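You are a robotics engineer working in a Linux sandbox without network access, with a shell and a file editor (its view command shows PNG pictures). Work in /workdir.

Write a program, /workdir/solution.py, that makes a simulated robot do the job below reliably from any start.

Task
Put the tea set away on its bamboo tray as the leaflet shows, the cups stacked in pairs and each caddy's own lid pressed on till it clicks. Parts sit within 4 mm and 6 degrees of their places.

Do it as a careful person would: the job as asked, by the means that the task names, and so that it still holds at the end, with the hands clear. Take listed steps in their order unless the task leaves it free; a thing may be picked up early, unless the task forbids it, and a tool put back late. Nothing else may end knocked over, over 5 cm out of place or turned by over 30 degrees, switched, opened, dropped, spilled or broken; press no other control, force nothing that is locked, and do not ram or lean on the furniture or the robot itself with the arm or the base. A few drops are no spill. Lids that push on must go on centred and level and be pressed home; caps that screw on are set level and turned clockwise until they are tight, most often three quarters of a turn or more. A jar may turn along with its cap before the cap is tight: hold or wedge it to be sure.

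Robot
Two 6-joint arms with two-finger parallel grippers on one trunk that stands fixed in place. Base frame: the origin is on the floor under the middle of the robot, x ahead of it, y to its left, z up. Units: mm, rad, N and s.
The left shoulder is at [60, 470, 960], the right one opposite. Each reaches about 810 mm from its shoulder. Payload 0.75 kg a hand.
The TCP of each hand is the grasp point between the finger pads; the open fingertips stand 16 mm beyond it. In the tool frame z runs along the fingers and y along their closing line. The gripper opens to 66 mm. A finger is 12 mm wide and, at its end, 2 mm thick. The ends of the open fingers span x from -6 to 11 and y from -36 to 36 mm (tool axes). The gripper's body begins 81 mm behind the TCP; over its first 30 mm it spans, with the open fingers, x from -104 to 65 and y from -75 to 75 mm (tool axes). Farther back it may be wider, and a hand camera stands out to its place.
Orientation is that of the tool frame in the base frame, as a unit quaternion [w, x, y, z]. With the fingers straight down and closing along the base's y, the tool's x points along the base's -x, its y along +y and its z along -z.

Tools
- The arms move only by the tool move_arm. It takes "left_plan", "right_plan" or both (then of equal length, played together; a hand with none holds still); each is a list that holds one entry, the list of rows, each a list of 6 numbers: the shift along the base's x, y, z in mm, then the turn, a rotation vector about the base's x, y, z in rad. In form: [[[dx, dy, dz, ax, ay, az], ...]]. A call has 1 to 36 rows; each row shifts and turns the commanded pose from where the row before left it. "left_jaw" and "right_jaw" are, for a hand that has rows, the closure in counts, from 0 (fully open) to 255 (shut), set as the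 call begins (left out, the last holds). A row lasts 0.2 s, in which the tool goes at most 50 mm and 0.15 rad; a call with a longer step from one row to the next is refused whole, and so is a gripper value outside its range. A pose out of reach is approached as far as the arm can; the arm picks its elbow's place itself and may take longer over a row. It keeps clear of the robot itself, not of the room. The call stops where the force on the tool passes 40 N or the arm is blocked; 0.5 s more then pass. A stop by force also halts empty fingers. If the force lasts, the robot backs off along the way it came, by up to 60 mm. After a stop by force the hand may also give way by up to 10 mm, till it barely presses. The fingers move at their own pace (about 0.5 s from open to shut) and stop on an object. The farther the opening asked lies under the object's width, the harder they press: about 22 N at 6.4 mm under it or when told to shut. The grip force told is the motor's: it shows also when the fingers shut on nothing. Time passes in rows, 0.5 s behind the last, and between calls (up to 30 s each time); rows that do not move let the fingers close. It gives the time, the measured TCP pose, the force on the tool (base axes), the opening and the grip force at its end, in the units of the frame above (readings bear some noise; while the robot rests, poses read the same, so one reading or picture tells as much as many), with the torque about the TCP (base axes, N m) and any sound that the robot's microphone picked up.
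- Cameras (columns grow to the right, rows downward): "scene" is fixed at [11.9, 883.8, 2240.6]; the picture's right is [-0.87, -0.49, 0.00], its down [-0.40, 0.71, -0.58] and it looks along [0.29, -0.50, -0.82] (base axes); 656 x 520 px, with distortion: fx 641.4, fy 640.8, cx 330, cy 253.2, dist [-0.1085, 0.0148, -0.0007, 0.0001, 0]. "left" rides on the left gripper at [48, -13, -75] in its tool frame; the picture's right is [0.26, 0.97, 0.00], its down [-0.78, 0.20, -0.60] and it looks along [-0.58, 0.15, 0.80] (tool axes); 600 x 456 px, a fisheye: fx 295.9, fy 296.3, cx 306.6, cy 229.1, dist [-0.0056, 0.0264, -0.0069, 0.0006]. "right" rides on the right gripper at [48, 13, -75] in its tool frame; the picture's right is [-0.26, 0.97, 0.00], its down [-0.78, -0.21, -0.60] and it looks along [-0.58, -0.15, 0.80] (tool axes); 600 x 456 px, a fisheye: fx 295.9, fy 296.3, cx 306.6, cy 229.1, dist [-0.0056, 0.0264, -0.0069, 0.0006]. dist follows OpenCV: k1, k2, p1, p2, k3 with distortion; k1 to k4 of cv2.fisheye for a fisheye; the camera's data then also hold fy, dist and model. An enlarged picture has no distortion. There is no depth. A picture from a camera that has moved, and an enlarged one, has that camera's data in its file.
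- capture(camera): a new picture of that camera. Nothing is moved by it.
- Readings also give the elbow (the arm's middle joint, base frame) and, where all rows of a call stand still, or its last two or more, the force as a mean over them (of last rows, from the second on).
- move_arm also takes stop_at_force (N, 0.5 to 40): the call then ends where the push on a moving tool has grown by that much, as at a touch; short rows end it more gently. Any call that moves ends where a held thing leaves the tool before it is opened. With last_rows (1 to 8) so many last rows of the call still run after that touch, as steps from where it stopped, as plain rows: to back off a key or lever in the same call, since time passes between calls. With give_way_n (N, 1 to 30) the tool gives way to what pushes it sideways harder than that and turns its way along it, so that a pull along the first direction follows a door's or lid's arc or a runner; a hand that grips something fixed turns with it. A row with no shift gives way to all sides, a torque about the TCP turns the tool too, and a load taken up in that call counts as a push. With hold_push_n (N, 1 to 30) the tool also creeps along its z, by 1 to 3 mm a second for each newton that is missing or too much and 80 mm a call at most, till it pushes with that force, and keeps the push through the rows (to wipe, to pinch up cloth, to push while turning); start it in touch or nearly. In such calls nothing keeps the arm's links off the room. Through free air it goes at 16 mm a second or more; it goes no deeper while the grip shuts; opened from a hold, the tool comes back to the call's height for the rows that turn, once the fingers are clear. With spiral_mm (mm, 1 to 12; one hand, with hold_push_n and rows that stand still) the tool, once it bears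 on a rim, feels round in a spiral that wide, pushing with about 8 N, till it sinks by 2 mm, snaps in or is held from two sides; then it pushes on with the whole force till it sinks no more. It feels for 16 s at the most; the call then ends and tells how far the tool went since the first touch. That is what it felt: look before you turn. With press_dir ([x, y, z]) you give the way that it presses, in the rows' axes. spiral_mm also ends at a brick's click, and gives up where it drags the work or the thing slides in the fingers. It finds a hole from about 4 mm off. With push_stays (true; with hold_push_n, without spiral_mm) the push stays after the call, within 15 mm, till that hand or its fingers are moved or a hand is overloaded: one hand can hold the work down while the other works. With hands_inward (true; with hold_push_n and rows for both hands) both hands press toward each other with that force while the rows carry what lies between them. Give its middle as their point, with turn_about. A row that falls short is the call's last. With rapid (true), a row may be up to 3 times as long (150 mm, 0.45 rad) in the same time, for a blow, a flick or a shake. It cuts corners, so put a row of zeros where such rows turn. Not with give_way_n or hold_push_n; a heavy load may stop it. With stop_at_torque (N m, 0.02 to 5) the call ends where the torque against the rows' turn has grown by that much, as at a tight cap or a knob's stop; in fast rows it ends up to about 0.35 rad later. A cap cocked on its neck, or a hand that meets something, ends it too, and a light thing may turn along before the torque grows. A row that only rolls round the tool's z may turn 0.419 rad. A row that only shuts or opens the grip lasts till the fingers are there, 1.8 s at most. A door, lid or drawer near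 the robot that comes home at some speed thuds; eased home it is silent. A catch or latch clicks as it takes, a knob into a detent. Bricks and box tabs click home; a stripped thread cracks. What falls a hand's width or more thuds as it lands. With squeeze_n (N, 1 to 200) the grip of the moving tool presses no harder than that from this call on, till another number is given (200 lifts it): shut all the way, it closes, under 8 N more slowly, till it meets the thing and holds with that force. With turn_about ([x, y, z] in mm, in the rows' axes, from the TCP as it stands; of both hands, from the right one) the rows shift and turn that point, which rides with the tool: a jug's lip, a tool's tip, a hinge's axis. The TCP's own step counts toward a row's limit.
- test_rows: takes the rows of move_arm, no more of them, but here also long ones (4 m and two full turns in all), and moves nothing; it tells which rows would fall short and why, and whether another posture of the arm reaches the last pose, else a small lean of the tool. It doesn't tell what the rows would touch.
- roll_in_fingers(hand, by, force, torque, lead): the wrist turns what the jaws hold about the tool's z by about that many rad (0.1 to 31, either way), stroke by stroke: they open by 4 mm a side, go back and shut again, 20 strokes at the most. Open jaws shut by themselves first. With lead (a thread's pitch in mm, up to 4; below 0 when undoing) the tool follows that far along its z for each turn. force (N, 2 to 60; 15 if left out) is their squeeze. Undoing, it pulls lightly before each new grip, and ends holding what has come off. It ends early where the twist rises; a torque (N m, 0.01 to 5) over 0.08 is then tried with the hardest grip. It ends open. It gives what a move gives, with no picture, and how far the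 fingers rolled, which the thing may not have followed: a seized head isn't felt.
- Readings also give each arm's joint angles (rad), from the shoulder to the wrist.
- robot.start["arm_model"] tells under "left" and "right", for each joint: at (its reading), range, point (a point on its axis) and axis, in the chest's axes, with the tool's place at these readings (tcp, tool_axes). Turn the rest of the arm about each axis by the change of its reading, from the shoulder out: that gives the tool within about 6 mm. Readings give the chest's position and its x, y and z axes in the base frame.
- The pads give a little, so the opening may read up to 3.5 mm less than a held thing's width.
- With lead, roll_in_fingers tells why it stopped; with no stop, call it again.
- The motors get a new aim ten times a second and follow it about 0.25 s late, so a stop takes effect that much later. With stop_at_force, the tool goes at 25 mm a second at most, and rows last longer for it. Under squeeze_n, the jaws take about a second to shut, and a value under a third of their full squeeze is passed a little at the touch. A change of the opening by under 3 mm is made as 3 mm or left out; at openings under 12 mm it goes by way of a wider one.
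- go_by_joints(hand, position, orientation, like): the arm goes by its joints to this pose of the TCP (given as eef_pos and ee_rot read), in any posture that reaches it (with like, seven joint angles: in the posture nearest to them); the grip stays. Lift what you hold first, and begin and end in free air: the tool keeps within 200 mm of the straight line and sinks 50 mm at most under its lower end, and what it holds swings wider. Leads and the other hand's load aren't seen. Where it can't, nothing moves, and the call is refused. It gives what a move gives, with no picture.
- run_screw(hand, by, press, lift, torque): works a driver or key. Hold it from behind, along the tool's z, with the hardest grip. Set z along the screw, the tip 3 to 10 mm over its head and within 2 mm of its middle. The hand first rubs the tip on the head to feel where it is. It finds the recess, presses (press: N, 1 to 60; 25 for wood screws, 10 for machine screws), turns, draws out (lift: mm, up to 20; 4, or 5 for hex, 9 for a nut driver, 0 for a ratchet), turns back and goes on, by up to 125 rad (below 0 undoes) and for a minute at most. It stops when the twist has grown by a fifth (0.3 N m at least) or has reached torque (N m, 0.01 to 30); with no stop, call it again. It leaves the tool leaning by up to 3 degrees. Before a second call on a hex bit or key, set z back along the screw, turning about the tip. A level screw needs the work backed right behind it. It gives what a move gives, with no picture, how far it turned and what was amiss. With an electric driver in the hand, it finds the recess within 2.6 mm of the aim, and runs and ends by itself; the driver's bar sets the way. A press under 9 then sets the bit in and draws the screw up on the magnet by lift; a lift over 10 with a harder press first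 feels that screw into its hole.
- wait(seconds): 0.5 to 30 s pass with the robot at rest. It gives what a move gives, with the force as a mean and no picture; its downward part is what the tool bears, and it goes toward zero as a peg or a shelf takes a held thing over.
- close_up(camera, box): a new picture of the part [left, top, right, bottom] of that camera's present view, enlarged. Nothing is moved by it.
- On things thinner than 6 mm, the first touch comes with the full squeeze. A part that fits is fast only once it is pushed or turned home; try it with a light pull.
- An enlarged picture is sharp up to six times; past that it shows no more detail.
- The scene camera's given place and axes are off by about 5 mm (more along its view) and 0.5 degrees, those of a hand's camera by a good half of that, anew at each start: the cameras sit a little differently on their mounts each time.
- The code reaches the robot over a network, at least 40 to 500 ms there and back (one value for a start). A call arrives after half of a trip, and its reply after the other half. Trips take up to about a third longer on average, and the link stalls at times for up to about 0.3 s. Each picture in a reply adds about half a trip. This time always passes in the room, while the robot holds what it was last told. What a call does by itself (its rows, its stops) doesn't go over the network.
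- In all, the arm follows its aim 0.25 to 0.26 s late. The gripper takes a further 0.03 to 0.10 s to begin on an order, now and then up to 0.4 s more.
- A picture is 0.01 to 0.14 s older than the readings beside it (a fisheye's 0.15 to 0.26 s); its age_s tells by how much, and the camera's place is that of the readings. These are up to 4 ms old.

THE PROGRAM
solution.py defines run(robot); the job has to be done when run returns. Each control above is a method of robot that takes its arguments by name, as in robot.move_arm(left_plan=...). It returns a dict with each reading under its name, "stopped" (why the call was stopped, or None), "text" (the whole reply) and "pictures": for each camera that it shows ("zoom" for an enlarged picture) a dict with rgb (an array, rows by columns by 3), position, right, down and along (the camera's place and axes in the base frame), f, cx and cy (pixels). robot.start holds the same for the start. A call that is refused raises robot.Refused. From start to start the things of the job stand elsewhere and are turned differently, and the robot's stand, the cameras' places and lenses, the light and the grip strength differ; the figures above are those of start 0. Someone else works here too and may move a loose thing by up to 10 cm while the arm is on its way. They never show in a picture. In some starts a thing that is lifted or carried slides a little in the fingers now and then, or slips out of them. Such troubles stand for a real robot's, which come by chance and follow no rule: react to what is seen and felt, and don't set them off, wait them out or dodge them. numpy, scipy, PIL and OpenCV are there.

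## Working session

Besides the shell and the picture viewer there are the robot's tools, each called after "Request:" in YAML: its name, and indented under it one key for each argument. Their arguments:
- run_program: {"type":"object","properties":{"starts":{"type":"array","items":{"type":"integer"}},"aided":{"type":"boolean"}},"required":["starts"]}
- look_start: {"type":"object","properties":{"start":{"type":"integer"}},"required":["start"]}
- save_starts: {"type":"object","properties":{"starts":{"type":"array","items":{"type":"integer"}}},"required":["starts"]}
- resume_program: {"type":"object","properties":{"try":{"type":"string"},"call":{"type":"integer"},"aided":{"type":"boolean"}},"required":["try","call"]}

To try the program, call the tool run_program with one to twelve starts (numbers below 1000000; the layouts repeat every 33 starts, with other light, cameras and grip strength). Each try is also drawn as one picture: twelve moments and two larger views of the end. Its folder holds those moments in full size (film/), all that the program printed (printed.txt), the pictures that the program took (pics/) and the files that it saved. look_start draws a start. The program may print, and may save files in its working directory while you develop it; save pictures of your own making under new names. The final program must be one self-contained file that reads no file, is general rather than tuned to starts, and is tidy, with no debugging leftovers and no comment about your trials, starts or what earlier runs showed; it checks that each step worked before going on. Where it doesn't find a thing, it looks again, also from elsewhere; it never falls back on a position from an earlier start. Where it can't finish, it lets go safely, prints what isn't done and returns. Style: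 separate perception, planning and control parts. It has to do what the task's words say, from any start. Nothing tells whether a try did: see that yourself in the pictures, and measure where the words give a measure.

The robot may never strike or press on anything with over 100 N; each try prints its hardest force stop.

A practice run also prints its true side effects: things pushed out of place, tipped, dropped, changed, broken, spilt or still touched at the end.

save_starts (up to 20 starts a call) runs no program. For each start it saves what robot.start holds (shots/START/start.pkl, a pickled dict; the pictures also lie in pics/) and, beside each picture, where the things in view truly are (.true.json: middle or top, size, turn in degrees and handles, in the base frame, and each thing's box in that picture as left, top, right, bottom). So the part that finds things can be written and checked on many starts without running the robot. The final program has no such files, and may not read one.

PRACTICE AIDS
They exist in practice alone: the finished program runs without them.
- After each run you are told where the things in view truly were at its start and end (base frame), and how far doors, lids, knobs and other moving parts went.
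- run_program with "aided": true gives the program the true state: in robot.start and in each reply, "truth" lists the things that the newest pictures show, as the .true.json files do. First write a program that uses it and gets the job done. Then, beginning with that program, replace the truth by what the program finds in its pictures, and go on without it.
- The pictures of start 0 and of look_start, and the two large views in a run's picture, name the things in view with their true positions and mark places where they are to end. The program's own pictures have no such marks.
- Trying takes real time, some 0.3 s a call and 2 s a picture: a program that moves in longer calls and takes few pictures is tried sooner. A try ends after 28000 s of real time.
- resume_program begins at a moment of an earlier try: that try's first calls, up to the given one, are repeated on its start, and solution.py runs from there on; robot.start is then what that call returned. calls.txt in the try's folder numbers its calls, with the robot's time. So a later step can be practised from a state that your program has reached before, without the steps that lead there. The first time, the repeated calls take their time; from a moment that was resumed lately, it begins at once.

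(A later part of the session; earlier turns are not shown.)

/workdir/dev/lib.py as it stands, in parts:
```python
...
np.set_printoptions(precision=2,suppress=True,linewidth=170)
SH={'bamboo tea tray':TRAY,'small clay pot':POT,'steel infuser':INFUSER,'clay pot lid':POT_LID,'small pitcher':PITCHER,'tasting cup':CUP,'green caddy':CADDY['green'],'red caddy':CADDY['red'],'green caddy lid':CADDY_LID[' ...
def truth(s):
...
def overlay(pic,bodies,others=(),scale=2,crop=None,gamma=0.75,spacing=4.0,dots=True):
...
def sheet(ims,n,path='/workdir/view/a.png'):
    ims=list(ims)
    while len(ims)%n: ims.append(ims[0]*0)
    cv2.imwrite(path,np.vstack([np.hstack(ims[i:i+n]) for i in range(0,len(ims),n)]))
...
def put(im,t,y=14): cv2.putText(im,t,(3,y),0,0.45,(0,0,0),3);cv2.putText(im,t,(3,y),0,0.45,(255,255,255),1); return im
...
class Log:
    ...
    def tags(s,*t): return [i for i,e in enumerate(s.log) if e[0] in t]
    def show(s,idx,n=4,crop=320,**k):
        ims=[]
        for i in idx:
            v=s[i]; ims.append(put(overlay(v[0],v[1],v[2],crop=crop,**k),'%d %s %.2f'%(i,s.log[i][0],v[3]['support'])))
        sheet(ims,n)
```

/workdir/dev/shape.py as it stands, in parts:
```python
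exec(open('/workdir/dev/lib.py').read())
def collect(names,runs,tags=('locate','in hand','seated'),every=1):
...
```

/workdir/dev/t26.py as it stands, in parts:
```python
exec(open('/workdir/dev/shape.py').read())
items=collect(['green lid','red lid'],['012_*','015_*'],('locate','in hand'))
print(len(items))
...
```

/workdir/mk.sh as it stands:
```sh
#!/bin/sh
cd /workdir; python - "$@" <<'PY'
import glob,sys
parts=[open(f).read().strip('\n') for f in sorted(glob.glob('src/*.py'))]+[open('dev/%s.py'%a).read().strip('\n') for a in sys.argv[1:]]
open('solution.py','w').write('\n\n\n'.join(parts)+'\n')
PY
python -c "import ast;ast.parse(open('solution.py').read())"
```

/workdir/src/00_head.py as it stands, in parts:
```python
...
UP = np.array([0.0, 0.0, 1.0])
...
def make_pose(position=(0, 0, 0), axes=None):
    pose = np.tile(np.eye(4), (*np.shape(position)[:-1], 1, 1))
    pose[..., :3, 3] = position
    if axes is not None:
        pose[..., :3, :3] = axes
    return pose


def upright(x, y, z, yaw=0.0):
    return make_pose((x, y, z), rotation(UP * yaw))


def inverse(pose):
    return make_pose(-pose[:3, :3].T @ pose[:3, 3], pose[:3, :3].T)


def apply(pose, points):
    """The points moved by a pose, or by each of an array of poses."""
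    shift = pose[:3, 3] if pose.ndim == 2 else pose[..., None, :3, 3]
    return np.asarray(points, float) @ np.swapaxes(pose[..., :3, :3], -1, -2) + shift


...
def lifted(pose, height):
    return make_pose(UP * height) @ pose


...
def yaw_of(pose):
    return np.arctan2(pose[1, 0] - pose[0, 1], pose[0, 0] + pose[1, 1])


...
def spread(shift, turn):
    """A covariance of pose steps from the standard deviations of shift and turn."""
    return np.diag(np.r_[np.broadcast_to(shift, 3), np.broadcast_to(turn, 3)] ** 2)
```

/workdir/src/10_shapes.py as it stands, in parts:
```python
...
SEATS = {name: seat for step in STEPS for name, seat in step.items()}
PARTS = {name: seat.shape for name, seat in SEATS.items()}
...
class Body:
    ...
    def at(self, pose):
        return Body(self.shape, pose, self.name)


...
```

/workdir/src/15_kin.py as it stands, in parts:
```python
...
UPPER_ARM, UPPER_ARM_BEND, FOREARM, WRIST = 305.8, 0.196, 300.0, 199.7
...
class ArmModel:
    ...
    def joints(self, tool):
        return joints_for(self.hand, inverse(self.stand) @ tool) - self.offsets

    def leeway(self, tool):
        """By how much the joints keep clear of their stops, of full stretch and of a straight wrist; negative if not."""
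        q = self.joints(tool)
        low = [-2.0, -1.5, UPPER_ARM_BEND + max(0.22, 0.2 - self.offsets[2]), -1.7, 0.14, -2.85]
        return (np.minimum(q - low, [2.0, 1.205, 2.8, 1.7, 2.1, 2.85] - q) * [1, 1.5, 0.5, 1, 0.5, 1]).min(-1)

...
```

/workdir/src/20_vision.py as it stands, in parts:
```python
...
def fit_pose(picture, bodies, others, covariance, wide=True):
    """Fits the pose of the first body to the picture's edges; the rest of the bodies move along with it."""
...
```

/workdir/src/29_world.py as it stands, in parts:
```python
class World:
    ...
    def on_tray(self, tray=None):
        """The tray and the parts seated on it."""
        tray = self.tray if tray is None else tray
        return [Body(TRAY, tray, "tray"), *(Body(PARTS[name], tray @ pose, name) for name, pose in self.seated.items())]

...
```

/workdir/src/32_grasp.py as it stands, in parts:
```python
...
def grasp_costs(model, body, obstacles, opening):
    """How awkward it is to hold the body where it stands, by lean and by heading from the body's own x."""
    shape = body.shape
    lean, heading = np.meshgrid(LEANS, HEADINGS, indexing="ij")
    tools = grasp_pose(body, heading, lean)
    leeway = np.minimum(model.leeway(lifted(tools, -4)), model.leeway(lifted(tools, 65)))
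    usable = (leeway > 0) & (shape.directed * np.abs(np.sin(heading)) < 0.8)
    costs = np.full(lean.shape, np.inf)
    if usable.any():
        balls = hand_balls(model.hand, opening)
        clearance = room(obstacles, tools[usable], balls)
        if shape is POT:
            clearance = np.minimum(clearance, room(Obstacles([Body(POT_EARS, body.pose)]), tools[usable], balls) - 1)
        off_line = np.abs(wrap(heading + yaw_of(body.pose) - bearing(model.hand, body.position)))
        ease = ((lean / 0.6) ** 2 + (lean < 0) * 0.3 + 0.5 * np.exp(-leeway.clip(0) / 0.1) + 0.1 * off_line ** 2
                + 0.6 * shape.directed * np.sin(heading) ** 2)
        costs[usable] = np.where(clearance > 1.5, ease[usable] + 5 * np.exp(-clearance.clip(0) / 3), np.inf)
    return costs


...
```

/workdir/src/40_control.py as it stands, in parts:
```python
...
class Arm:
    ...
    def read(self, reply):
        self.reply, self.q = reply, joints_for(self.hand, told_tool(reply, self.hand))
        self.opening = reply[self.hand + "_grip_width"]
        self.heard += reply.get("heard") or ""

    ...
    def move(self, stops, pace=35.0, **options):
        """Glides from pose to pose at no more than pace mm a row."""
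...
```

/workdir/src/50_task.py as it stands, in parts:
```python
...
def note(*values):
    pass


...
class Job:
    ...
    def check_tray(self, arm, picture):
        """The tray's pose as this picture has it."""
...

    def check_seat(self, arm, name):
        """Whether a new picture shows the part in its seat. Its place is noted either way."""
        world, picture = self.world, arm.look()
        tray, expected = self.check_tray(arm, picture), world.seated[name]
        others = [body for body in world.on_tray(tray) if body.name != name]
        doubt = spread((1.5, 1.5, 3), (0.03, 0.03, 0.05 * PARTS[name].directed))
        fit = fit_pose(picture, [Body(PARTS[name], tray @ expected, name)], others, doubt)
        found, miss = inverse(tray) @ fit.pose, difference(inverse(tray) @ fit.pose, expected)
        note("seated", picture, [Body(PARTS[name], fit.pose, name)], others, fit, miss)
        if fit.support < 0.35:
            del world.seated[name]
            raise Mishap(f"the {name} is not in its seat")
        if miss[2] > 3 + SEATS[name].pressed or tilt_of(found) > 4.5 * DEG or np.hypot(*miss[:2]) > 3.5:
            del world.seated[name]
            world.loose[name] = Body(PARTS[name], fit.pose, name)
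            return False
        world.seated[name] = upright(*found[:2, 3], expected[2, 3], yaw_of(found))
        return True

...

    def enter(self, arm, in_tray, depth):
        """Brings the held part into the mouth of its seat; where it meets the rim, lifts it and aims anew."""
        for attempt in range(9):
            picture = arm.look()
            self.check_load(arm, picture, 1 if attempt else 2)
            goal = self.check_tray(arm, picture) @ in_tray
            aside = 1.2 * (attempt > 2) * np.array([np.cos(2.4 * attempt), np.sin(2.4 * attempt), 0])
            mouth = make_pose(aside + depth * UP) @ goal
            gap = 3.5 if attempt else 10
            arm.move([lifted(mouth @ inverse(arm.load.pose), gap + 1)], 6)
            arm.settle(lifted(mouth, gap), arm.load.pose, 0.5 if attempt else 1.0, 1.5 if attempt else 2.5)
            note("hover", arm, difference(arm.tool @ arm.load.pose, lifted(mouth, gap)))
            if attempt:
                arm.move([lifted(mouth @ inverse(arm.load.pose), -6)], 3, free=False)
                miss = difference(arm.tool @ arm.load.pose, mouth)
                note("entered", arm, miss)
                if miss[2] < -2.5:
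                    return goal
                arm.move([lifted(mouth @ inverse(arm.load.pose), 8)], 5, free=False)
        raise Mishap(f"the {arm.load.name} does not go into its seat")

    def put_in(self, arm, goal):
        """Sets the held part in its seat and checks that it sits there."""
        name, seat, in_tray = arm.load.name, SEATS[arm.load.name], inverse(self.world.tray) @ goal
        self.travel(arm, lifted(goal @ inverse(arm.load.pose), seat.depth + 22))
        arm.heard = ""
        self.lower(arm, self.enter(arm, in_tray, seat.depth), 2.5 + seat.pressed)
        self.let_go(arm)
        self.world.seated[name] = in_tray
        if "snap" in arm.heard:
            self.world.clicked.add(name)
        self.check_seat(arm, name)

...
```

```bash
cd /workdir && for s in 2 28 5 21; do echo == $s; grep -E "entered|lowered|borne|press|reply|mishap" runs/016_start$s/notes.txt | cut -d' ' -f3- | cut -c1-110; done; grep -h locate runs/016_*/notes.txt | awk '{print $NF}' | sort -n | tail -5
```

```text
== 2
entered [0.3 0.4 -4.9 | 0.1 -0.1 0.1]
lowered [0.3 0.2 0.5 | 0.1 0.0 0.1]
entered [0.7 -0.2 -4.9 | 0.2 -0.1 -0.1]
lowered [-0.4 -0.3 0.4 | 0.0 0.1 -0.3]
entered [0.8 -0.3 -2.7 | -0.1 -0.1 -0.0]
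lowered [0.8 0.0 2.1 | 0.1 -0.1 0.0]
reply {'heard': 'snap'} 347.1
press 6 [0.5 0.5 0.6] [3.6, -2.4, 9.5]
entered [0.0 0.8 -5.1 | 0.2 0.1 -0.1]
lowered [0.1 0.7 0.4 | 0.3 0.1 -0.1]
press 6 [-0.8 -0.   1.4] [9.0, -8.5, 9.2]
press 10 [-1.9  1.2  1.3] [8.3, -7.5, 13.2]
press 14 [-3.   2.4  0.9] [3.7, -4.2, 16.8]
reply {'heard': 'snap'} 414.0
press 18 [-4.   3.3  0.5] [15.7, -12.8, 21.8]
== 28
entered [0.9 0.1 -6.3 | 0.2 0.1 -0.1]
lowered [-0.6 -0.4 0.6 | 0.2 0.0 -0.1]
entered [0.4 1.0 -3.9 | -0.1 -0.3 0.1]
lowered [0.7 0.3 0.1 | -0.0 -0.1 -0.2]
entered [2.5 -0.2 -3.3 | -0.1 -0.2 0.2]
lowered [1.3 -1.2 1.4 | -0.1 -0.0 0.2]
press 6 [-1.  -0.6  0.2] [-2.6, 1.7, 9.3]
press 10 [-1.4 -0.3 -0. ] [-2.3, 1.4, 15.1]
press 14 [-1.1 -0.3 -0.1] [3.8, -2.7, 20.1]
reply {'heard': 'snap'} 337.6
press 18 [-1.9  0.3 -1.1] [1.3, -0.5, 21.3]
entered [0.0 -1.3 -3.7 | -0.3 -0.3 -0.1]
lowered [0.3 -0.5 1.3 | -0.1 -0.2 0.2]
press 6 [ 0.1 -1.6 -0. ] [6.2, -4.9, 10.9]
reply {'heard': 'snap'} 397.7
press 10 [-0.5 -0.9 -0.9] [-0.3, 0.5, 12.8]
== 5
entered [0.9 0.2 -5.5 | 0.1 -0.1 -0.1]
lowered [0.2 -0.7 -0.0 | -0.3 0.0 0.0]
entered [1.0 -0.5 -5.5 | -0.2 -0.2 -0.2]
lowered [1.4 -0.5 0.8 | -0.1 -0.3 0.1]
entered [2.7 2.8 -0.1 | 0.6 -0.4 0.1]
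entered [0.1 1.4 -1.2 | 0.3 -0.5 0.2]
entered [0.7 0.1 -1.4 | 0.3 -0.2 -0.1]
entered [1.9 1.0 -0.5 | 0.4 -0.4 -0.1]
entered [1.6 2.2 -0.9 | 0.7 -0.6 0.1]
entered [1.9 0.8 -4.8 | 0.3 -0.1 0.1]
lowered [1.7 2.5 0.7 | 0.5 -0.2 0.1]
press 6 [-0.2  1.   0.8] [-3.4, 4.8, 7.9]
press 10 [-0.2  1.4  0.5] [-4.5, 3.3, 13.0]
reply {'heard': 'snap'} 340.2
press 14 [-0.8  1.8 -0.5] [-0.3, 1.6, 15.4]
entered [-0.9 -0.4 -6.1 | 0.4 -0.1 0.0]
lowered [-0.1 0.5 2.0 | 0.2 0.0 -0.1]
press 6 [ 1.9 -0.8  0.7] [4.3, -5.4, 12.6]
press 10 [ 1.7 -0.4  0.7] [3.7, -4.2, 15.5]
reply {'heard': 'snap'} 399.4
press 14 [ 1.   0.5 -0.4] [1.2, -0.9, 17.8]
== 21
entered [-1.4 -1.3 -9.1 | -0.1 -0.0 -0.1]
lowered [1.0 0.1 0.4 | 0.3 -0.2 -0.0]
entered [1.1 0.4 -4.8 | 0.2 -0.0 -0.5]
lowered [0.3 0.9 -0.4 | 0.2 0.1 0.0]
entered [0.2 1.2 -1.1 | 0.3 -0.4 0.0]
entered [-1.3 -0.7 -5.1 | -0.1 0.2 0.1]
lowered [-0.2 -0.9 2.4 | -0.0 -0.0 0.0]
press 6 [ 0.6 -1.5  0.5] [0.0, 0.7, 9.0]
press 10 [ 0.  -2.   0.5] [0.5, 1.9, 13.6]
press 14 [-0.6 -2.6  0.7] [-3.6, -3.0, 15.1]
press 18 [-0.6 -2.7  0.5] [5.2, 6.0, 20.6]
reply {'heard': 'snap'} 327.4
press 22 [-1.2 -3.1 -0.1] [6.0, 6.5, 24.6]
entered [1.2 0.1 -4.5 | 0.0 -0.1 0.0]
lowered [1.3 0.5 1.4 | 0.4 -0.3 -0.0]
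press 6 [ 2.2  0.7 -0.8] [6.8, 6.7, 12.6]
reply {'heard': 'snap'} 379.0
press 10 [ 1.  -0.7 -1.4] [5.2, 4.0, 11.9]
0
0
0
0
0
```

```bash
cd /workdir; grep -n -A32 "plan green lid" runs/016_start5/notes.txt | cut -d' ' -f1,3- | cut -c1-120; cat > dev/t29.py <<'E'
exec(open('/workdir/dev/lib.py').read())
L=Log('016_start5'); i0=[i for i in L.tags('plan') if L.log[i][2][0]=='green lid'][0]
idx=[i for i in L.tags('tray') if i>i0][:6]; ims=[]
for i in idx:
    v=L[i]; h=L[i-1]; pic=v[0]; cad=[b for b in v[1] if b.name=='green caddy']
    im=overlay(pic,cad+h[1],[b for b in v[1] if b not in cad],scale=3,crop=500,spacing=3)
    ims.append(put(im,str(i)))
sheet(ims,3)
E
python dev/t29.py
```

```text
34:33 plan green lid right lean 29 cost 3.9 goal [461.  87. 800.]
35-34 locate sup 0.67 n 173 [-0.6 -0.5 -0.9 | 0.0 0.0 0.0] 0
36-35 locate sup 0.71 n 196 [0.5 0.7 0.9 | 0.0 0.0 -0.0] 0
37-36 grasp [-0.8 -0.6 0.1 | 0.1 0.1 0.0]
38-37 closed 44.0 28.7
39-38 in hand sup 0.73 n 208 [-0.5 0.0 0.6 | -0.4 -0.0 -0.0]
40-39 in hand sup 0.68 n 208 [-0.0 -0.0 0.0 | 0.1 0.0 -0.0]
41-40 tray sup 0.76 n 638 [0.5 0.1 -0.4 | 0.2 -0.0 -0.0]
42-41 hover [0.3 0.7 1.9 | 0.3 -0.3 0.1]
43-42 in hand sup 0.70 n 209 [-0.1 -0.2 0.1 | -0.2 0.1 0.0]
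44-43 tray sup 0.75 n 664 [-0.2 0.0 -0.2 | 0.1 -0.0 -0.0]
45-44 hover [0.4 0.5 1.5 | 0.4 -0.2 -0.3]
46-45 entered [2.7 2.8 -0.1 | 0.6 -0.4 0.1]
47-46 in hand sup 0.73 n 209 [0.0 -0.0 0.0 | -0.0 0.0 0.0]
48-47 tray sup 0.74 n 660 [0.1 0.2 0.9 | 0.1 -0.1 -0.0]
49-48 hover [-0.3 0.6 0.5 | 0.3 -0.0 -0.0]
50-49 entered [0.1 1.4 -1.2 | 0.3 -0.5 0.2]
51-50 in hand sup 0.70 n 208 [0.1 0.1 -0.1 | -0.6 0.4 0.0]
52-51 tray sup 0.72 n 635 [-0.1 0.0 0.1 | 0.1 -0.0 -0.1]
53-52 hover [0.2 -0.1 -0.5 | 0.4 -0.3 -0.2]
54-53 entered [0.7 0.1 -1.4 | 0.3 -0.2 -0.1]
55-54 in hand sup 0.71 n 207 [-0.0 -0.0 0.0 | -0.1 0.0 0.0]
56-55 tray sup 0.70 n 659 [0.1 -0.1 0.1 | 0.0 -0.0 -0.0]
57-56 hover [0.1 -0.1 0.7 | -0.0 -0.1 0.3]
58-57 entered [1.9 1.0 -0.5 | 0.4 -0.4 -0.1]
59-58 in hand sup 0.72 n 208 [0.0 0.0 0.0 | 0.0 -0.0 -0.0]
60-59 tray sup 0.71 n 639 [-0.1 0.3 0.3 | 0.1 -0.1 -0.0]
61-60 hover [0.6 0.2 1.4 | 0.4 -0.2 0.2]
62-61 entered [1.6 2.2 -0.9 | 0.7 -0.6 0.1]
63-62 in hand sup 0.68 n 208 [-0.1 -0.1 0.0 | -0.4 0.4 0.0]
64-63 tray sup 0.69 n 659 [-0.1 -0.3 -0.1 | 0.1 -0.0 0.0]
65-64 hover [0.6 -0.0 0.4 | 0.3 -0.2 -0.4]
66-65 entered [1.9 0.8 -4.8 | 0.3 -0.1 0.1]
```

View /workdir/view/a.png

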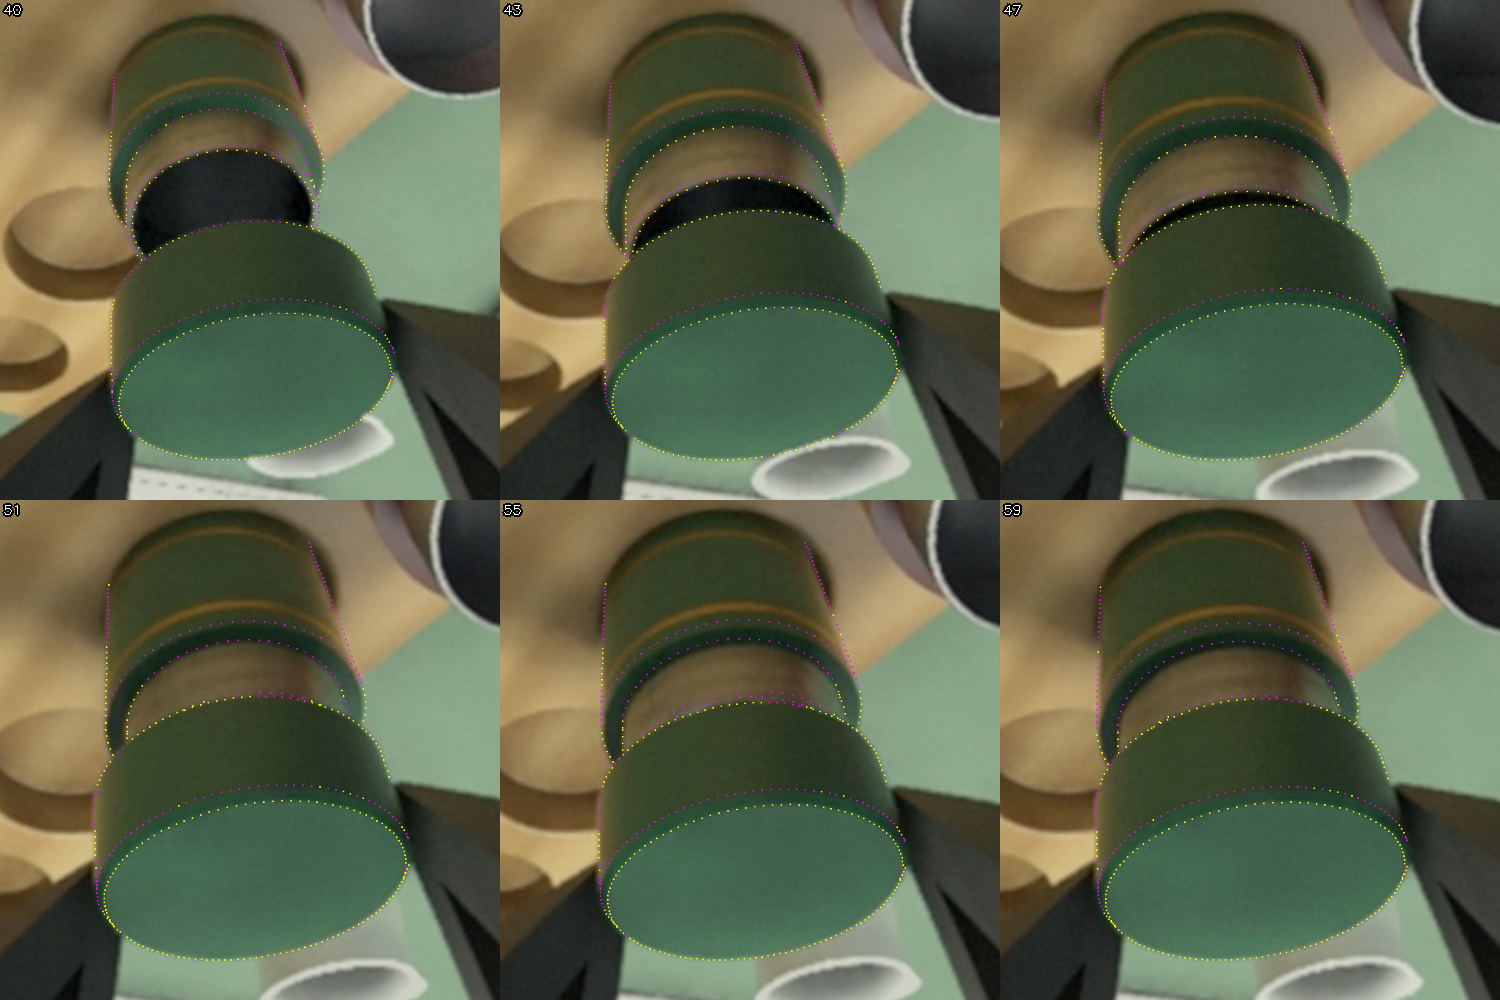

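```bash
cd /workdir && python - <<'E'
s=open('src/50_task.py').read()
s=s.replace('''    def check_seat(self, arm, name):''','''    def check_base(self, arm, picture, tray, name):
        """Measures where the mouth of a seated part is; it has some play in its seat."""
        world, mouth = self.world, UP * PARTS[name].height
        others = [body for body in world.on_tray(tray) if body.name != name] + [arm.load.at(picture.tool @ arm.load.pose)]
        fit = fit_pose(picture, [Body(PARTS[name], tray @ world.seated[name], name)], others,
                       spread((1, 1, 0.2), (0.003, 0.003, 1e-4)))
        shift = (apply(inverse(tray) @ fit.pose, mouth) - apply(world.seated[name], mouth)) * [1, 1, 0]
        note("base", picture, [Body(PARTS[name], fit.pose, name)], others, fit, shift.round(1))
        if fit.support > 0.35 and fit.count > 40:
            world.seated[name] = make_pose(shift) @ world.seated[name]

    def check_seat(self, arm, name):''')
s=s.replace('''    def enter(self, arm, in_tray, depth):
        """Brings the held part into the mouth of its seat; where it meets the rim, lifts it and aims anew."""
''','''    def enter(self, arm, turn):
        """Brings the held part into the mouth of its seat; where it meets the rim, lifts it and aims anew."""
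        seat = SEATS[arm.load.name]
''')
s=s.replace('''            goal = self.check_tray(arm, picture) @ in_tray
            aside = 1.2 * (attempt > 2) * np.array([np.cos(2.4 * attempt), np.sin(2.4 * attempt), 0])
            mouth = make_pose(aside + depth * UP) @ goal
            gap = 3.5 if attempt else 10
''','''            tray = self.check_tray(arm, picture)
            if seat.base:
                self.check_base(arm, picture, tray, seat.base)
            goal = tray @ self.world.seat(arm.load.name) @ turn
            aside = 1.0 * (attempt > 3) * np.array([np.cos(2.4 * attempt), np.sin(2.4 * attempt), 0])
            mouth = make_pose(aside + seat.depth * UP) @ goal
            gap = 3 if attempt else 12
''')
s=s.replace("arm.move([lifted(mouth @ inverse(arm.load.pose), 8)], 5, free=False)","arm.move([lifted(mouth @ inverse(arm.load.pose), 14)], 5, free=False)")
s=s.replace('''        name, seat, in_tray = arm.load.name, SEATS[arm.load.name], inverse(self.world.tray) @ goal
''','''        name, seat = arm.load.name, SEATS[arm.load.name]
        turn = upright(0, 0, 0, yaw_of(goal) - yaw_of(self.world.tray @ self.world.seat(name)))
''')
s=s.replace("self.enter(arm, in_tray, seat.depth)","self.enter(arm, turn)").replace("self.world.seated[name] = in_tray","self.world.seated[name] = self.world.seat(name) @ turn")
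open('src/50_task.py','w').write(s)
s=open('src/32_grasp.py').read()
s=s.replace('''        ease = ((lean / 0.6) ** 2 + (lean < 0) * 0.3 + 0.5 * np.exp(-leeway.clip(0) / 0.1) + 0.1 * off_line ** 2
                + 0.6 * shape.directed * np.sin(heading) ** 2)''','''        bend = np.maximum(model.joints(tools)[..., 2] - UPPER_ARM_BEND, 0.2)
        ease = ((lean / 0.6) ** 2 + (lean < 0) * 0.3 + 0.5 * np.exp(-leeway.clip(0) / 0.1) + 0.1 * off_line ** 2
                + 0.15 / bend ** 2 + 0.6 * shape.directed * np.sin(heading) ** 2)''')
open('src/32_grasp.py','w').write(s)
E
./mk.sh h
```

```text
(no output)
```

Request:
run_program:
  starts: [0,1,3,4,6,7,8,9]

```text
start 0: the program ran to its end; ended at 1020 s after 567 calls; force stops 0; side effects: none; picture: runs/017_start0/film.png
truly, at the start (base frame, mm): bamboo tea tray middle [537.0, -55.0, 753.0], turned -91.0 degrees; small clay pot middle [628.0, 179.0, 765.0], turned 174.0 degrees; steel infuser middle [723.0, 286.0, 759.0], turned -41.0 degrees; clay pot lid middle [454.0, 241.0, 753.0], turned -105.0 degrees; small pitcher middle [389.0, 321.0, 771.0], turned 7.0 degrees; tasting cup middle [397.0, -21.0, 756.0], turned 31.0 degrees; tasting cup middle [343.0, 193.0, 756.0], turned -154.0 degrees; tasting cup middle [399.0, 114.0, 756.0], turned 155.0 degrees; tasting cup middle [328.0, -117.0, 756.0], turned -112.0 degrees; green caddy middle [649.0, -225.0, 771.0], turned 101.0 degrees; red caddy middle [431.0, -238.0, 771.0], turned 178.0 degrees; green caddy lid middle [404.0, -171.0, 748.0], turned 20.0 degrees; red caddy lid middle [565.0, -282.0, 748.0], turned -151.0 degrees; battery candle middle [438.0, 415.0, 775.0], turned -90.0 degrees; candle cup middle [423.0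, 485.0, 757.0], turned -90.0 degrees
truly, at the end (base frame, mm): bamboo tea tray middle [536.0, -53.0, 753.0], turned -91.0 degrees; small clay pot middle [575.0, 2.0, 775.0], turned -94.0 degrees; steel infuser middle [575.0, 2.0, 789.0], turned -71.0 degrees; clay pot lid middle [575.0, 1.0, 816.0], turned -58.0 degrees; small pitcher middle [573.0, -118.0, 781.0], turned -93.0 degrees; tasting cup middle [493.0, 37.0, 790.0], turned 37.0 degrees; tasting cup middle [492.0, -24.0, 790.0], turned 135.0 degrees; tasting cup middle [493.0, 38.0, 766.0], turned 132.0 degrees; tasting cup middle [492.0, -25.0, 766.0], turned -94.0 degrees; green caddy middle [491.0, -87.0, 781.0], turned 130.0 degrees; red caddy middle [491.0, -146.0, 781.0], turned -152.0 degrees; green caddy lid middle [491.0, -87.0, 808.0], turned 31.0 degrees; red caddy lid middle [491.0, -146.0, 808.0], turned -139.0 degrees; gourd finial middle [358.0, 525.0, 759.0], turned -90.0 degrees; battery candle middle [438.0, 415.0, 775.0], turned -90.0 degrees; candle cup middle [423.0, 485.0, 757.0], turned -90.0 degrees
Taking stock again: the pot is not where it was
calls 567 pics 171 cpu 143

start 1: the program ran to its end; ended at 474 s after 238 calls; force stops 0; side effects: none; picture: runs/017_start1/film.png
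truly, at the start (base frame, mm): bamboo tea tray middle [493.0, -55.0, 753.0], turned -90.0 degrees; small clay pot middle [564.0, 199.0, 765.0], turned -28.0 degrees; steel infuser middle [433.0, 174.0, 759.0], turned -12.0 degrees; clay pot lid middle [546.0, 293.0, 753.0], turned 9.0 degrees; small pitcher middle [337.0, 130.0, 771.0], turned -76.0 degrees; tasting cup middle [329.0, 260.0, 756.0], turned 90.0 degrees; tasting cup middle [359.0, -152.0, 756.0], turned -11.0 degrees; tasting cup middle [621.0, -76.0, 756.0], turned 154.0 degrees; tasting cup middle [323.0, 46.0, 756.0], turned 115.0 degrees; green caddy middle [329.0, -284.0, 771.0], turned 147.0 degrees; red caddy middle [542.0, -297.0, 771.0], turned -26.0 degrees; green caddy lid middle [444.0, -253.0, 748.0], turned 77.0 degrees; red caddy lid middle [665.0, -368.0, 748.0], turned -12.0 degrees; battery candle middle [388.0, 365.0, 775.0], turned -90.0 degrees; candle cup middle [373.0, 435.0, 757.0], turned -90.0 degrees
truly, at the end (base frame, mm): bamboo tea tray middle [492.0, -54.0, 753.0], turned -90.0 degrees; small clay pot middle [530.0, 2.0, 775.0], turned -84.0 degrees; steel infuser middle [530.0, 0.0, 789.0], turned -59.0 degrees; clay pot lid middle [531.0, 0.0, 816.0], turned -62.0 degrees; small pitcher middle [530.0, -119.0, 781.0], turned -92.0 degrees; tasting cup middle [447.0, 37.0, 790.0], turned 55.0 degrees; tasting cup middle [449.0, -26.0, 766.0], turned -4.0 degrees; tasting cup middle [621.0, -76.0, 756.0], turned 154.0 degrees; tasting cup middle [447.0, 36.0, 766.0], turned 127.0 degrees; green caddy middle [329.0, -284.0, 771.0], turned 147.0 degrees; red caddy middle [542.0, -297.0, 771.0], turned -26.0 degrees; green caddy lid middle [444.0, -253.0, 748.0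], turned 77.0 degrees; red caddy lid middle [665.0, -368.0, 748.0], turned -12.0 degrees; leaflet middle [765.0, -98.0, 873.0], turned -90.0 degrees; battery candle middle [388.0, 365.0, 775.0], turned -90.0 degrees; candle cup middle [373.0, 435.0, 757.0], turned -90.0 degrees
me)
    ~~~~~~~~~~^^^^^^
  File "solution.py", line 1760, in bring
    raise GivenUp(f"no hand can bring the {name} to its place")
<run_path>.GivenUp: no hand can bring the inner top cup to its place

calls 238 pics 70 cpu 45

start 3: the program ran to its end; ended at 287 s after 95 calls; force stops 0; side effects: tea pitcher is still touched; picture: runs/017_start3/film.png
truly, at the start (base frame, mm): bamboo tea tray middle [536.0, 11.0, 753.0], turned -93.0 degrees; small clay pot middle [478.0, 221.0, 765.0], turned 68.0 degrees; steel infuser middle [336.0, 191.0, 759.0], turned -116.0 degrees; clay pot lid middle [581.0, 268.0, 753.0], turned 86.0 degrees; small pitcher middle [283.0, 306.0, 771.0], turned 79.0 degrees; tasting cup middle [364.0, 302.0, 756.0], turned -53.0 degrees; tasting cup middle [315.0, 82.0, 756.0], turned 103.0 degrees; tasting cup middle [376.0, -78.0, 756.0], turned -12.0 degrees; tasting cup middle [428.0, -305.0, 756.0], turned -117.0 degrees; green caddy middle [538.0, -311.0, 771.0], turned 5.0 degrees; red caddy middle [644.0, -197.0, 771.0], turned 103.0 degrees; green caddy lid middle [272.0, -236.0, 748.0], turned 75.0 degrees; red caddy lid middle [494.0, -212.0, 748.0], turned -36.0 degrees; battery candle middle [388.0, 415.0, 775.0], turned -90.0 degrees
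truly, at the end (base frame, mm): bamboo tea tray middle [535.0, 12.0, 753.0], turned -93.0 degrees; small clay pot middle [576.0, 66.0, 775.0], turned -87.0 degrees; steel infuser middle [336.0, 191.0, 759.0], turned -116.0 degrees; clay pot lid middle [581.0, 268.0, 753.0], turned 86.0 degrees; small pitcher middle [284.0, 304.0, 774.0], turned 81.0 degrees; tasting cup middle [364.0, 302.0, 756.0], turned -53.0 degrees; tasting cup middle [315.0, 82.0, 756.0], turned 103.0 degrees; tasting cup middle [376.0, -78.0, 756.0], turned -12.0 degrees; tasting cup middle [428.0, -305.0, 756.0], turned -117.0 degrees; green caddy middle [538.0, -311.0, 771.0], turned 5.0 degrees; red caddy middle [644.0, -197.0, 771.0], turned 103.0 degrees; green caddy lid middle [272.0, -236.0, 748.0], turned 75.0 degrees; red caddy lid middle [494.0, -212.0, 748.0], turned -36.0 degrees; battery candle middle [388.0, 415.0, 775.0], turned -90.0 degrees; candle cup middle [373.0, 485.0, 757.0], turned -90.0 degrees; gourd finial middle [308.0, 525.0, 759.0], turned -90.0 degrees
Taking stock again: the pitcher has shifted in the fingers
~~~~~~~~^^
  File "solution.py", line 1792, in work
    self.free_hands()
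    ~~~~~~~~~~~~~~~^^
  File "solution.py", line 1783, in free_hands
    raise GivenUp("holding")
<run_path>.GivenUp: holding

calls 95 pics 38 cpu 44

start 4: the program ran to its end; ended at 931 s after 482 calls; force stops 0; side effects: none; picture: runs/017_start4/film.png
truly, at the start (base frame, mm): bamboo tea tray middle [531.0, 19.0, 753.0], turned 81.0 degrees; small clay pot middle [657.0, 278.0, 765.0], turned -122.0 degrees; steel infuser middle [475.0, 203.0, 759.0], turned -14.0 degrees; clay pot lid middle [512.0, 284.0, 753.0], turned 117.0 degrees; small pitcher middle [376.0, 243.0, 771.0], turned -7.0 degrees; tasting cup middle [346.0, 93.0, 756.0], turned -178.0 degrees; tasting cup middle [343.0, 11.0, 756.0], turned 2.0 degrees; tasting cup middle [377.0, -71.0, 756.0], turned 101.0 degrees; tasting cup middle [351.0, -271.0, 756.0], turned 16.0 degrees; green caddy middle [308.0, -113.0, 771.0], turned 0.0 degrees; red caddy middle [576.0, -177.0, 771.0], turned 92.0 degrees; green caddy lid middle [562.0, -291.0, 748.0], turned -165.0 degrees; red caddy lid middle [427.0, -254.0, 748.0], turned 137.0 degrees; battery candle middle [388.0, 415.0, 775.0], turned -90.0 degrees; candle cup middle [373.0, 485.0, 757.0], turned -90.0 degrees
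truly, at the end (base frame, mm): bamboo tea tray middle [531.0, 19.0, 753.0], turned 81.0 degrees; small clay pot middle [486.0, -31.0, 775.0], turned 81.0 degrees; steel infuser middle [486.0, -29.0, 789.0], turned 7.0 degrees; clay pot lid middle [486.0, -29.0, 816.0], turned 132.0 degrees; small pitcher middle [503.0, 90.0, 781.0], turned 82.0 degrees; tasting cup middle [571.0, -15.0, 790.0], turned 143.0 degrees; tasting cup middle [561.0, -77.0, 766.0], turned -25.0 degrees; tasting cup middle [561.0, -77.0, 790.0], turned 121.0 degrees; tasting cup middle [571.0, -15.0, 766.0], turned 15.0 degrees; green caddy middle [579.0, 45.0, 781.0], turned 10.0 degrees; red caddy middle [588.0, 104.0, 781.0], turned 132.0 degrees; green caddy lid middle [579.0, 45.0, 808.0], turned 168.0 degrees; red caddy lid middle [588.0, 104.0, 808.0], turned -168.0 degrees; battery candle middle [388.0, 415.0, 775.0], turned -90.0 degrees; candle cup middle [373.0, 485.0, 757.0], turned -90.0 degrees
Taking stock again: the green caddy is not where it was
calls 482 pics 134 cpu 81

start 6: the program ran to its end; ended at 884 s after 508 calls; force stops 0; side effects: none; picture: runs/017_start6/film.png
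truly, at the start (base frame, mm): bamboo tea tray middle [538.0, 23.0, 753.0], turned -90.0 degrees; small clay pot middle [548.0, 240.0, 765.0], turned -50.0 degrees; steel infuser middle [398.0, 96.0, 759.0], turned -157.0 degrees; clay pot lid middle [566.0, -164.0, 753.0], turned 84.0 degrees; small pitcher middle [425.0, 269.0, 771.0], turned -156.0 degrees; tasting cup middle [404.0, 173.0, 756.0], turned -168.0 degrees; tasting cup middle [367.0, -89.0, 756.0], turned -85.0 degrees; tasting cup middle [394.0, -267.0, 756.0], turned -173.0 degrees; tasting cup middle [316.0, -314.0, 756.0], turned 145.0 degrees; green caddy middle [478.0, -263.0, 771.0], turned 144.0 degrees; red caddy middle [669.0, -198.0, 771.0], turned 114.0 degrees; green caddy lid middle [430.0, -164.0, 748.0], turned -45.0 degrees; red caddy lid middle [420.0, -347.0, 748.0], turned 44.0 degrees; battery candle middle [438.0, 365.0, 775.0], turned -90.0 degrees
truly, at the end (base frame, mm): bamboo tea tray middle [539.0, 22.0, 753.0], turned -91.0 degrees; small clay pot middle [576.0, 78.0, 775.0], turned -85.0 degrees; steel infuser middle [575.0, 77.0, 789.0], turned -121.0 degrees; clay pot lid middle [575.0, 76.0, 816.0], turned 113.0 degrees; small pitcher middle [575.0, -44.0, 781.0], turned -90.0 degrees; tasting cup middle [495.0, 114.0, 766.0], turned -172.0 degrees; tasting cup middle [495.0, 51.0, 766.0], turned -68.0 degrees; tasting cup middle [495.0, 51.0, 790.0], turned -102.0 degrees; tasting cup middle [495.0, 114.0, 790.0], turned -175.0 degrees; green caddy middle [495.0, -11.0, 781.0], turned 131.0 degrees; red caddy middle [492.0, -70.0, 781.0], turned 149.0 degrees; green caddy lid middle [495.0, -11.0, 808.0], turned -76.0 degrees; red caddy lid middle [492.0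, -70.0, 808.0], turned 37.0 degrees; gourd finial middle [358.0, 475.0, 759.0], turned -90.0 degrees; battery candle middle [438.0, 365.0, 775.0], turned -90.0 degrees; candle cup middle [423.0, 435.0, 757.0], turned -90.0 degrees
calls 508 pics 127 cpu 91

start 7: the program ran to its end; ended at 769 s after 427 calls; force stops 0; side effects: none; picture: runs/017_start7/film.png
truly, at the start (base frame, mm): bamboo tea tray middle [543.0, 45.0, 753.0], turned -90.0 degrees; small clay pot middle [598.0, 352.0, 765.0], turned -11.0 degrees; steel infuser middle [480.0, 359.0, 759.0], turned 71.0 degrees; clay pot lid middle [520.0, 261.0, 753.0], turned -122.0 degrees; small pitcher middle [381.0, 176.0, 771.0], turned 20.0 degrees; tasting cup middle [651.0, 246.0, 756.0], turned -92.0 degrees; tasting cup middle [325.0, 72.0, 756.0], turned -63.0 degrees; tasting cup middle [403.0, 72.0, 756.0], turned -34.0 degrees; tasting cup middle [397.0, -64.0, 756.0], turned 70.0 degrees; green caddy middle [671.0, 157.0, 771.0], turned -98.0 degrees; red caddy middle [691.0, -193.0, 771.0], turned -144.0 degrees; green caddy lid middle [519.0, -230.0, 748.0], turned -45.0 degrees; red caddy lid middle [499.0, -140.0, 748.0], turned 21.0 degrees; battery candle middle [438.0, 465.0, 775.0], turned -90.0 degrees; candle cup middle [423.0, 535.0, 757.0], turned -90.0 degrees
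truly, at the end (base frame, mm): bamboo tea tray middle [542.0, 45.0, 753.0], turned -90.0 degrees; small clay pot middle [580.0, 103.0, 775.0], turned -85.0 degrees; steel infuser middle [579.0, 102.0, 789.0], turned 92.0 degrees; clay pot lid middle [578.0, 103.0, 816.0], turned -108.0 degrees; small pitcher middle [580.0, -19.0, 781.0], turned -90.0 degrees; tasting cup middle [497.0, 136.0, 790.0], turned -111.0 degrees; tasting cup middle [497.0, 136.0, 766.0], turned -51.0 degrees; tasting cup middle [499.0, 72.0, 766.0], turned -27.0 degrees; tasting cup middle [498.0, 72.0, 790.0], turned 88.0 degrees; green caddy middle [498.0, 13.0, 781.0], turned -152.0 degrees; red caddy middle [498.0, -48.0, 781.0], turned -106.0 degrees; green caddy lid middle [498.0, 13.0, 808.0], turned -56.0 degrees; red caddy lid middle [498.0, -48.0, 808.0], turned 22.0 degrees; battery candle middle [438.0, 465.0, 775.0], turned -90.0 degrees
Taking stock again: the pitcher is not where it was
calls 427 pics 122 cpu 74

start 8: the program ran to its end; ended at 757 s after 461 calls; force stops 0; side effects: tea cup2 is still touched; picture: runs/017_start8/film.png
truly, at the start (base frame, mm): bamboo tea tray middle [493.0, -5.0, 753.0], turned -90.0 degrees; small clay pot middle [602.0, 172.0, 765.0], turned 173.0 degrees; steel infuser middle [311.0, 227.0, 759.0], turned -8.0 degrees; clay pot lid middle [530.0, 339.0, 753.0], turned 174.0 degrees; small pitcher middle [356.0, 144.0, 771.0], turned 127.0 degrees; tasting cup middle [482.0, 186.0, 756.0], turned -10.0 degrees; tasting cup middle [353.0, -45.0, 756.0], turned 98.0 degrees; tasting cup middle [331.0, -126.0, 756.0], turned 49.0 degrees; tasting cup middle [320.0, -233.0, 756.0], turned 90.0 degrees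; green caddy middle [615.0, 74.0, 771.0], turned -174.0 degrees; red caddy middle [629.0, -267.0, 771.0], turned -148.0 degrees; green caddy lid middle [616.0, -124.0, 748.0], turned -7.0 degrees; red caddy lid middle [417.0, -211.0, 748.0], turned 100.0 degrees; battery candle middle [388.0, 415.0, 775.0], turned -90.0 degrees; candle cup middle [373.0, 485.0, 757.0], turned -90.0 degrees
truly, at the end (base frame, mm): bamboo tea tray middle [482.0, -16.0, 753.0], turned -86.0 degrees; small clay pot middle [517.0, 42.0, 775.0], turned -84.0 degrees; steel infuser middle [518.0, 40.0, 789.0], turned 50.0 degrees; clay pot lid middle [519.0, 40.0, 816.0], turned -175.0 degrees; small pitcher middle [524.0, -78.0, 781.0], turned -83.0 degrees; tasting cup middle [433.0, 72.0, 766.0], turned -12.0 degrees; tasting cup middle [436.0, 8.0, 766.0], turned 116.0 degrees; tasting cup middle [435.0, 8.0, 790.0], turned 15.0 degrees; tasting cup middle [320.0, -233.0, 756.0], turned 90.0 degrees; green caddy middle [615.0, 74.0, 771.0], turned -174.0 degrees; red caddy middle [629.0, -267.0, 771.0], turned -148.0 degrees; green caddy lid middle [616.0, -124.0, 748.0], turned -7.0 degrees; red caddy lid middle [417.0, -211.0, 748.0], turned 100.0 degrees; leaflet middle [787.0, 9.0, 873.0], turned -87.0 degrees; battery candle middle [388.0, 415.0, 775.0], turned -90.0 degrees; gourd finial middle [308.0, 525.0, 759.0], turned -90.0 degrees
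Taking stock again: the inner cup is not where it was
Taking stock again: the inner cup does not go into its seat
~~~~~~~~^^
  File "solution.py", line 1792, in work
    self.free_hands()
    ~~~~~~~~~~~~~~~^^
  File "solution.py", line 1783, in free_hands
    raise GivenUp("holding")
<run_path>.GivenUp: holding

calls 461 pics 132 cpu 92

start 9: the program ran to its end; ended at 823 s after 477 calls; force stops 0; side effects: none; picture: runs/017_start9/film.png
truly, at the start (base frame, mm): bamboo tea tray middle [543.0, -55.0, 753.0], turned -90.0 degrees; small clay pot middle [397.0, 37.0, 765.0], turned 95.0 degrees; steel infuser middle [547.0, 116.0, 759.0], turned -3.0 degrees; clay pot lid middle [492.0, 306.0, 753.0], turned 102.0 degrees; small pitcher middle [326.0, 259.0, 771.0], turned -79.0 degrees; tasting cup middle [356.0, 180.0, 756.0], turned -30.0 degrees; tasting cup middle [550.0, 217.0, 756.0], turned 4.0 degrees; tasting cup middle [413.0, -73.0, 756.0], turned 123.0 degrees; tasting cup middle [365.0, -206.0, 756.0], turned -18.0 degrees; green caddy middle [602.0, -266.0, 771.0], turned 90.0 degrees; red caddy middle [512.0, -287.0, 771.0], turned -88.0 degrees; green caddy lid middle [435.0, -310.0, 748.0], turned -77.0 degrees; red caddy lid middle [727.0, -334.0, 748.0], turned 109.0 degrees; battery candle middle [438.0, 365.0, 775.0], turned -90.0 degrees; candle cup middle [423.0, 435.0, 757.0], turned -90.0 degrees; gourd finial middle [358.0, 475.0, 759.0], turned -90.0 degrees
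truly, at the end (base frame, mm): bamboo tea tray middle [542.0, -54.0, 753.0], turned -90.0 degrees; small clay pot middle [581.0, 1.0, 775.0], turned -89.0 degrees; steel infuser middle [581.0, -1.0, 789.0], turned 20.0 degrees; clay pot lid middle [581.0, -2.0, 816.0], turned 31.0 degrees; small pitcher middle [581.0, -118.0, 781.0], turned -89.0 degrees; tasting cup middle [497.0, 37.0, 790.0], turned -60.0 degrees; tasting cup middle [497.0, 37.0, 766.0], turned -13.0 degrees; tasting cup middle [499.0, -26.0, 766.0], turned 140.0 degrees; tasting cup middle [499.0, -25.0, 790.0], turned 4.0 degrees; green caddy middle [499.0, -87.0, 781.0], turned 124.0 degrees; red caddy middle [498.0, -147.0, 781.0], turned -47.0 degrees; green caddy lid middle [499.0, -87.0, 808.0], turned -59.0 degrees; red caddy lid middle [498.0, -147.0, 808.0], turned 96.0 degrees; gourd finial middle [358.0, 475.0, 759.0], turned -90.0 degrees; battery candle middle [438.0, 365.0, 775.0], turned -90.0 degrees; candle cup middle [423.0, 435.0, 757.0], turned -90.0 degrees
Taking stock again: the inner top cup is not where it was
calls 477 pics 133 cpu 82
```

```bash
cd /workdir
for s in 0 3 4 7 8 9; do echo == $s; grep -B2 -A1 -E "mishap" runs/017_start$s/notes.txt | cut -d' ' -f1,3- | cut -c1-110; done
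cat > dev/t30.py <<'E'
exec(open('/workdir/dev/lib.py').read())
ims=[]
for s in (0,3,4,7,8,9):
    L=Log('017_start%d'%s); i=L.tags('mishap')[0]-1; v=L[i]
    ims.append(put(overlay(v[0],v[1],v[2],scale=1),'%d %s %.2f'%(s,L.log[i][0],v[3]['support']))[:400,40:560])
sheet(ims,3)
E
python dev/t30.py
```

```text
== 0
2 locate sup 0.75 n 196 [0.0 -0.0 -0.1 | -0.0 -0.1 -0.0] 0
3 locate sup 0.00 n 228 [0.0 0.0 0.0 | 0.0 0.0 0.0] 0
4 mishap the pot is not where it was
5 stock ['green lid']
== 3
23 closed 51.9 23.1
24 in hand sup 0.12 n 169 [0.8 -1.5 -2.1 | 2.6 0.1 0.3]
25 mishap the pitcher has shifted in the fingers
Traceback recent call last):
== 4
139 locate sup 0.56 n 198 [-0.0 0.4 0.0 | 0.0 0.0 -0.0] 0
140 locate sup 0.00 n 253 [0.0 0.0 0.0 | 0.0 0.0 -0.0] 1710
141 mishap the green caddy is not where it was
142 stock 
== 7
19 plan pitcher left lean 40 cost 5.5 goal [585. -19. 750.]
20 locate sup 0.01 n 141 [-0.2 0.6 0.0 | -0.0 -0.0 0.1] 0
21 mishap the pitcher is not where it was
22 stock 
== 8
127 locate sup 0.58 n 171 [-0.6 -0.3 0.2 | -0.1 -0.1 -0.0] 0
128 locate sup 0.40 n 232 [-0.8 0.8 1.9 | -0.1 -0.4 -0.0] 0
129 mishap the inner cup is not where it was
130 stock ['inner top cup']
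--
172 hover [0.5 1.6 4.7 | 1.3 -1.0 0.0]
173 entered [1.8 3.2 7.6 | 0.6 -0.6 0.2]
174 mishap the inner cup does not go into its seat
Traceback recent call last):
== 9
144 plan inner top cup right lean 14 cost 1.5 goal [499. -29. 774.]
145 locate sup 0.05 n 174 [-7.3 10.8 -0.1 | 0.0 0.0 0.0] 2178
146 mishap the inner top cup is not where it was
147 stock 
```

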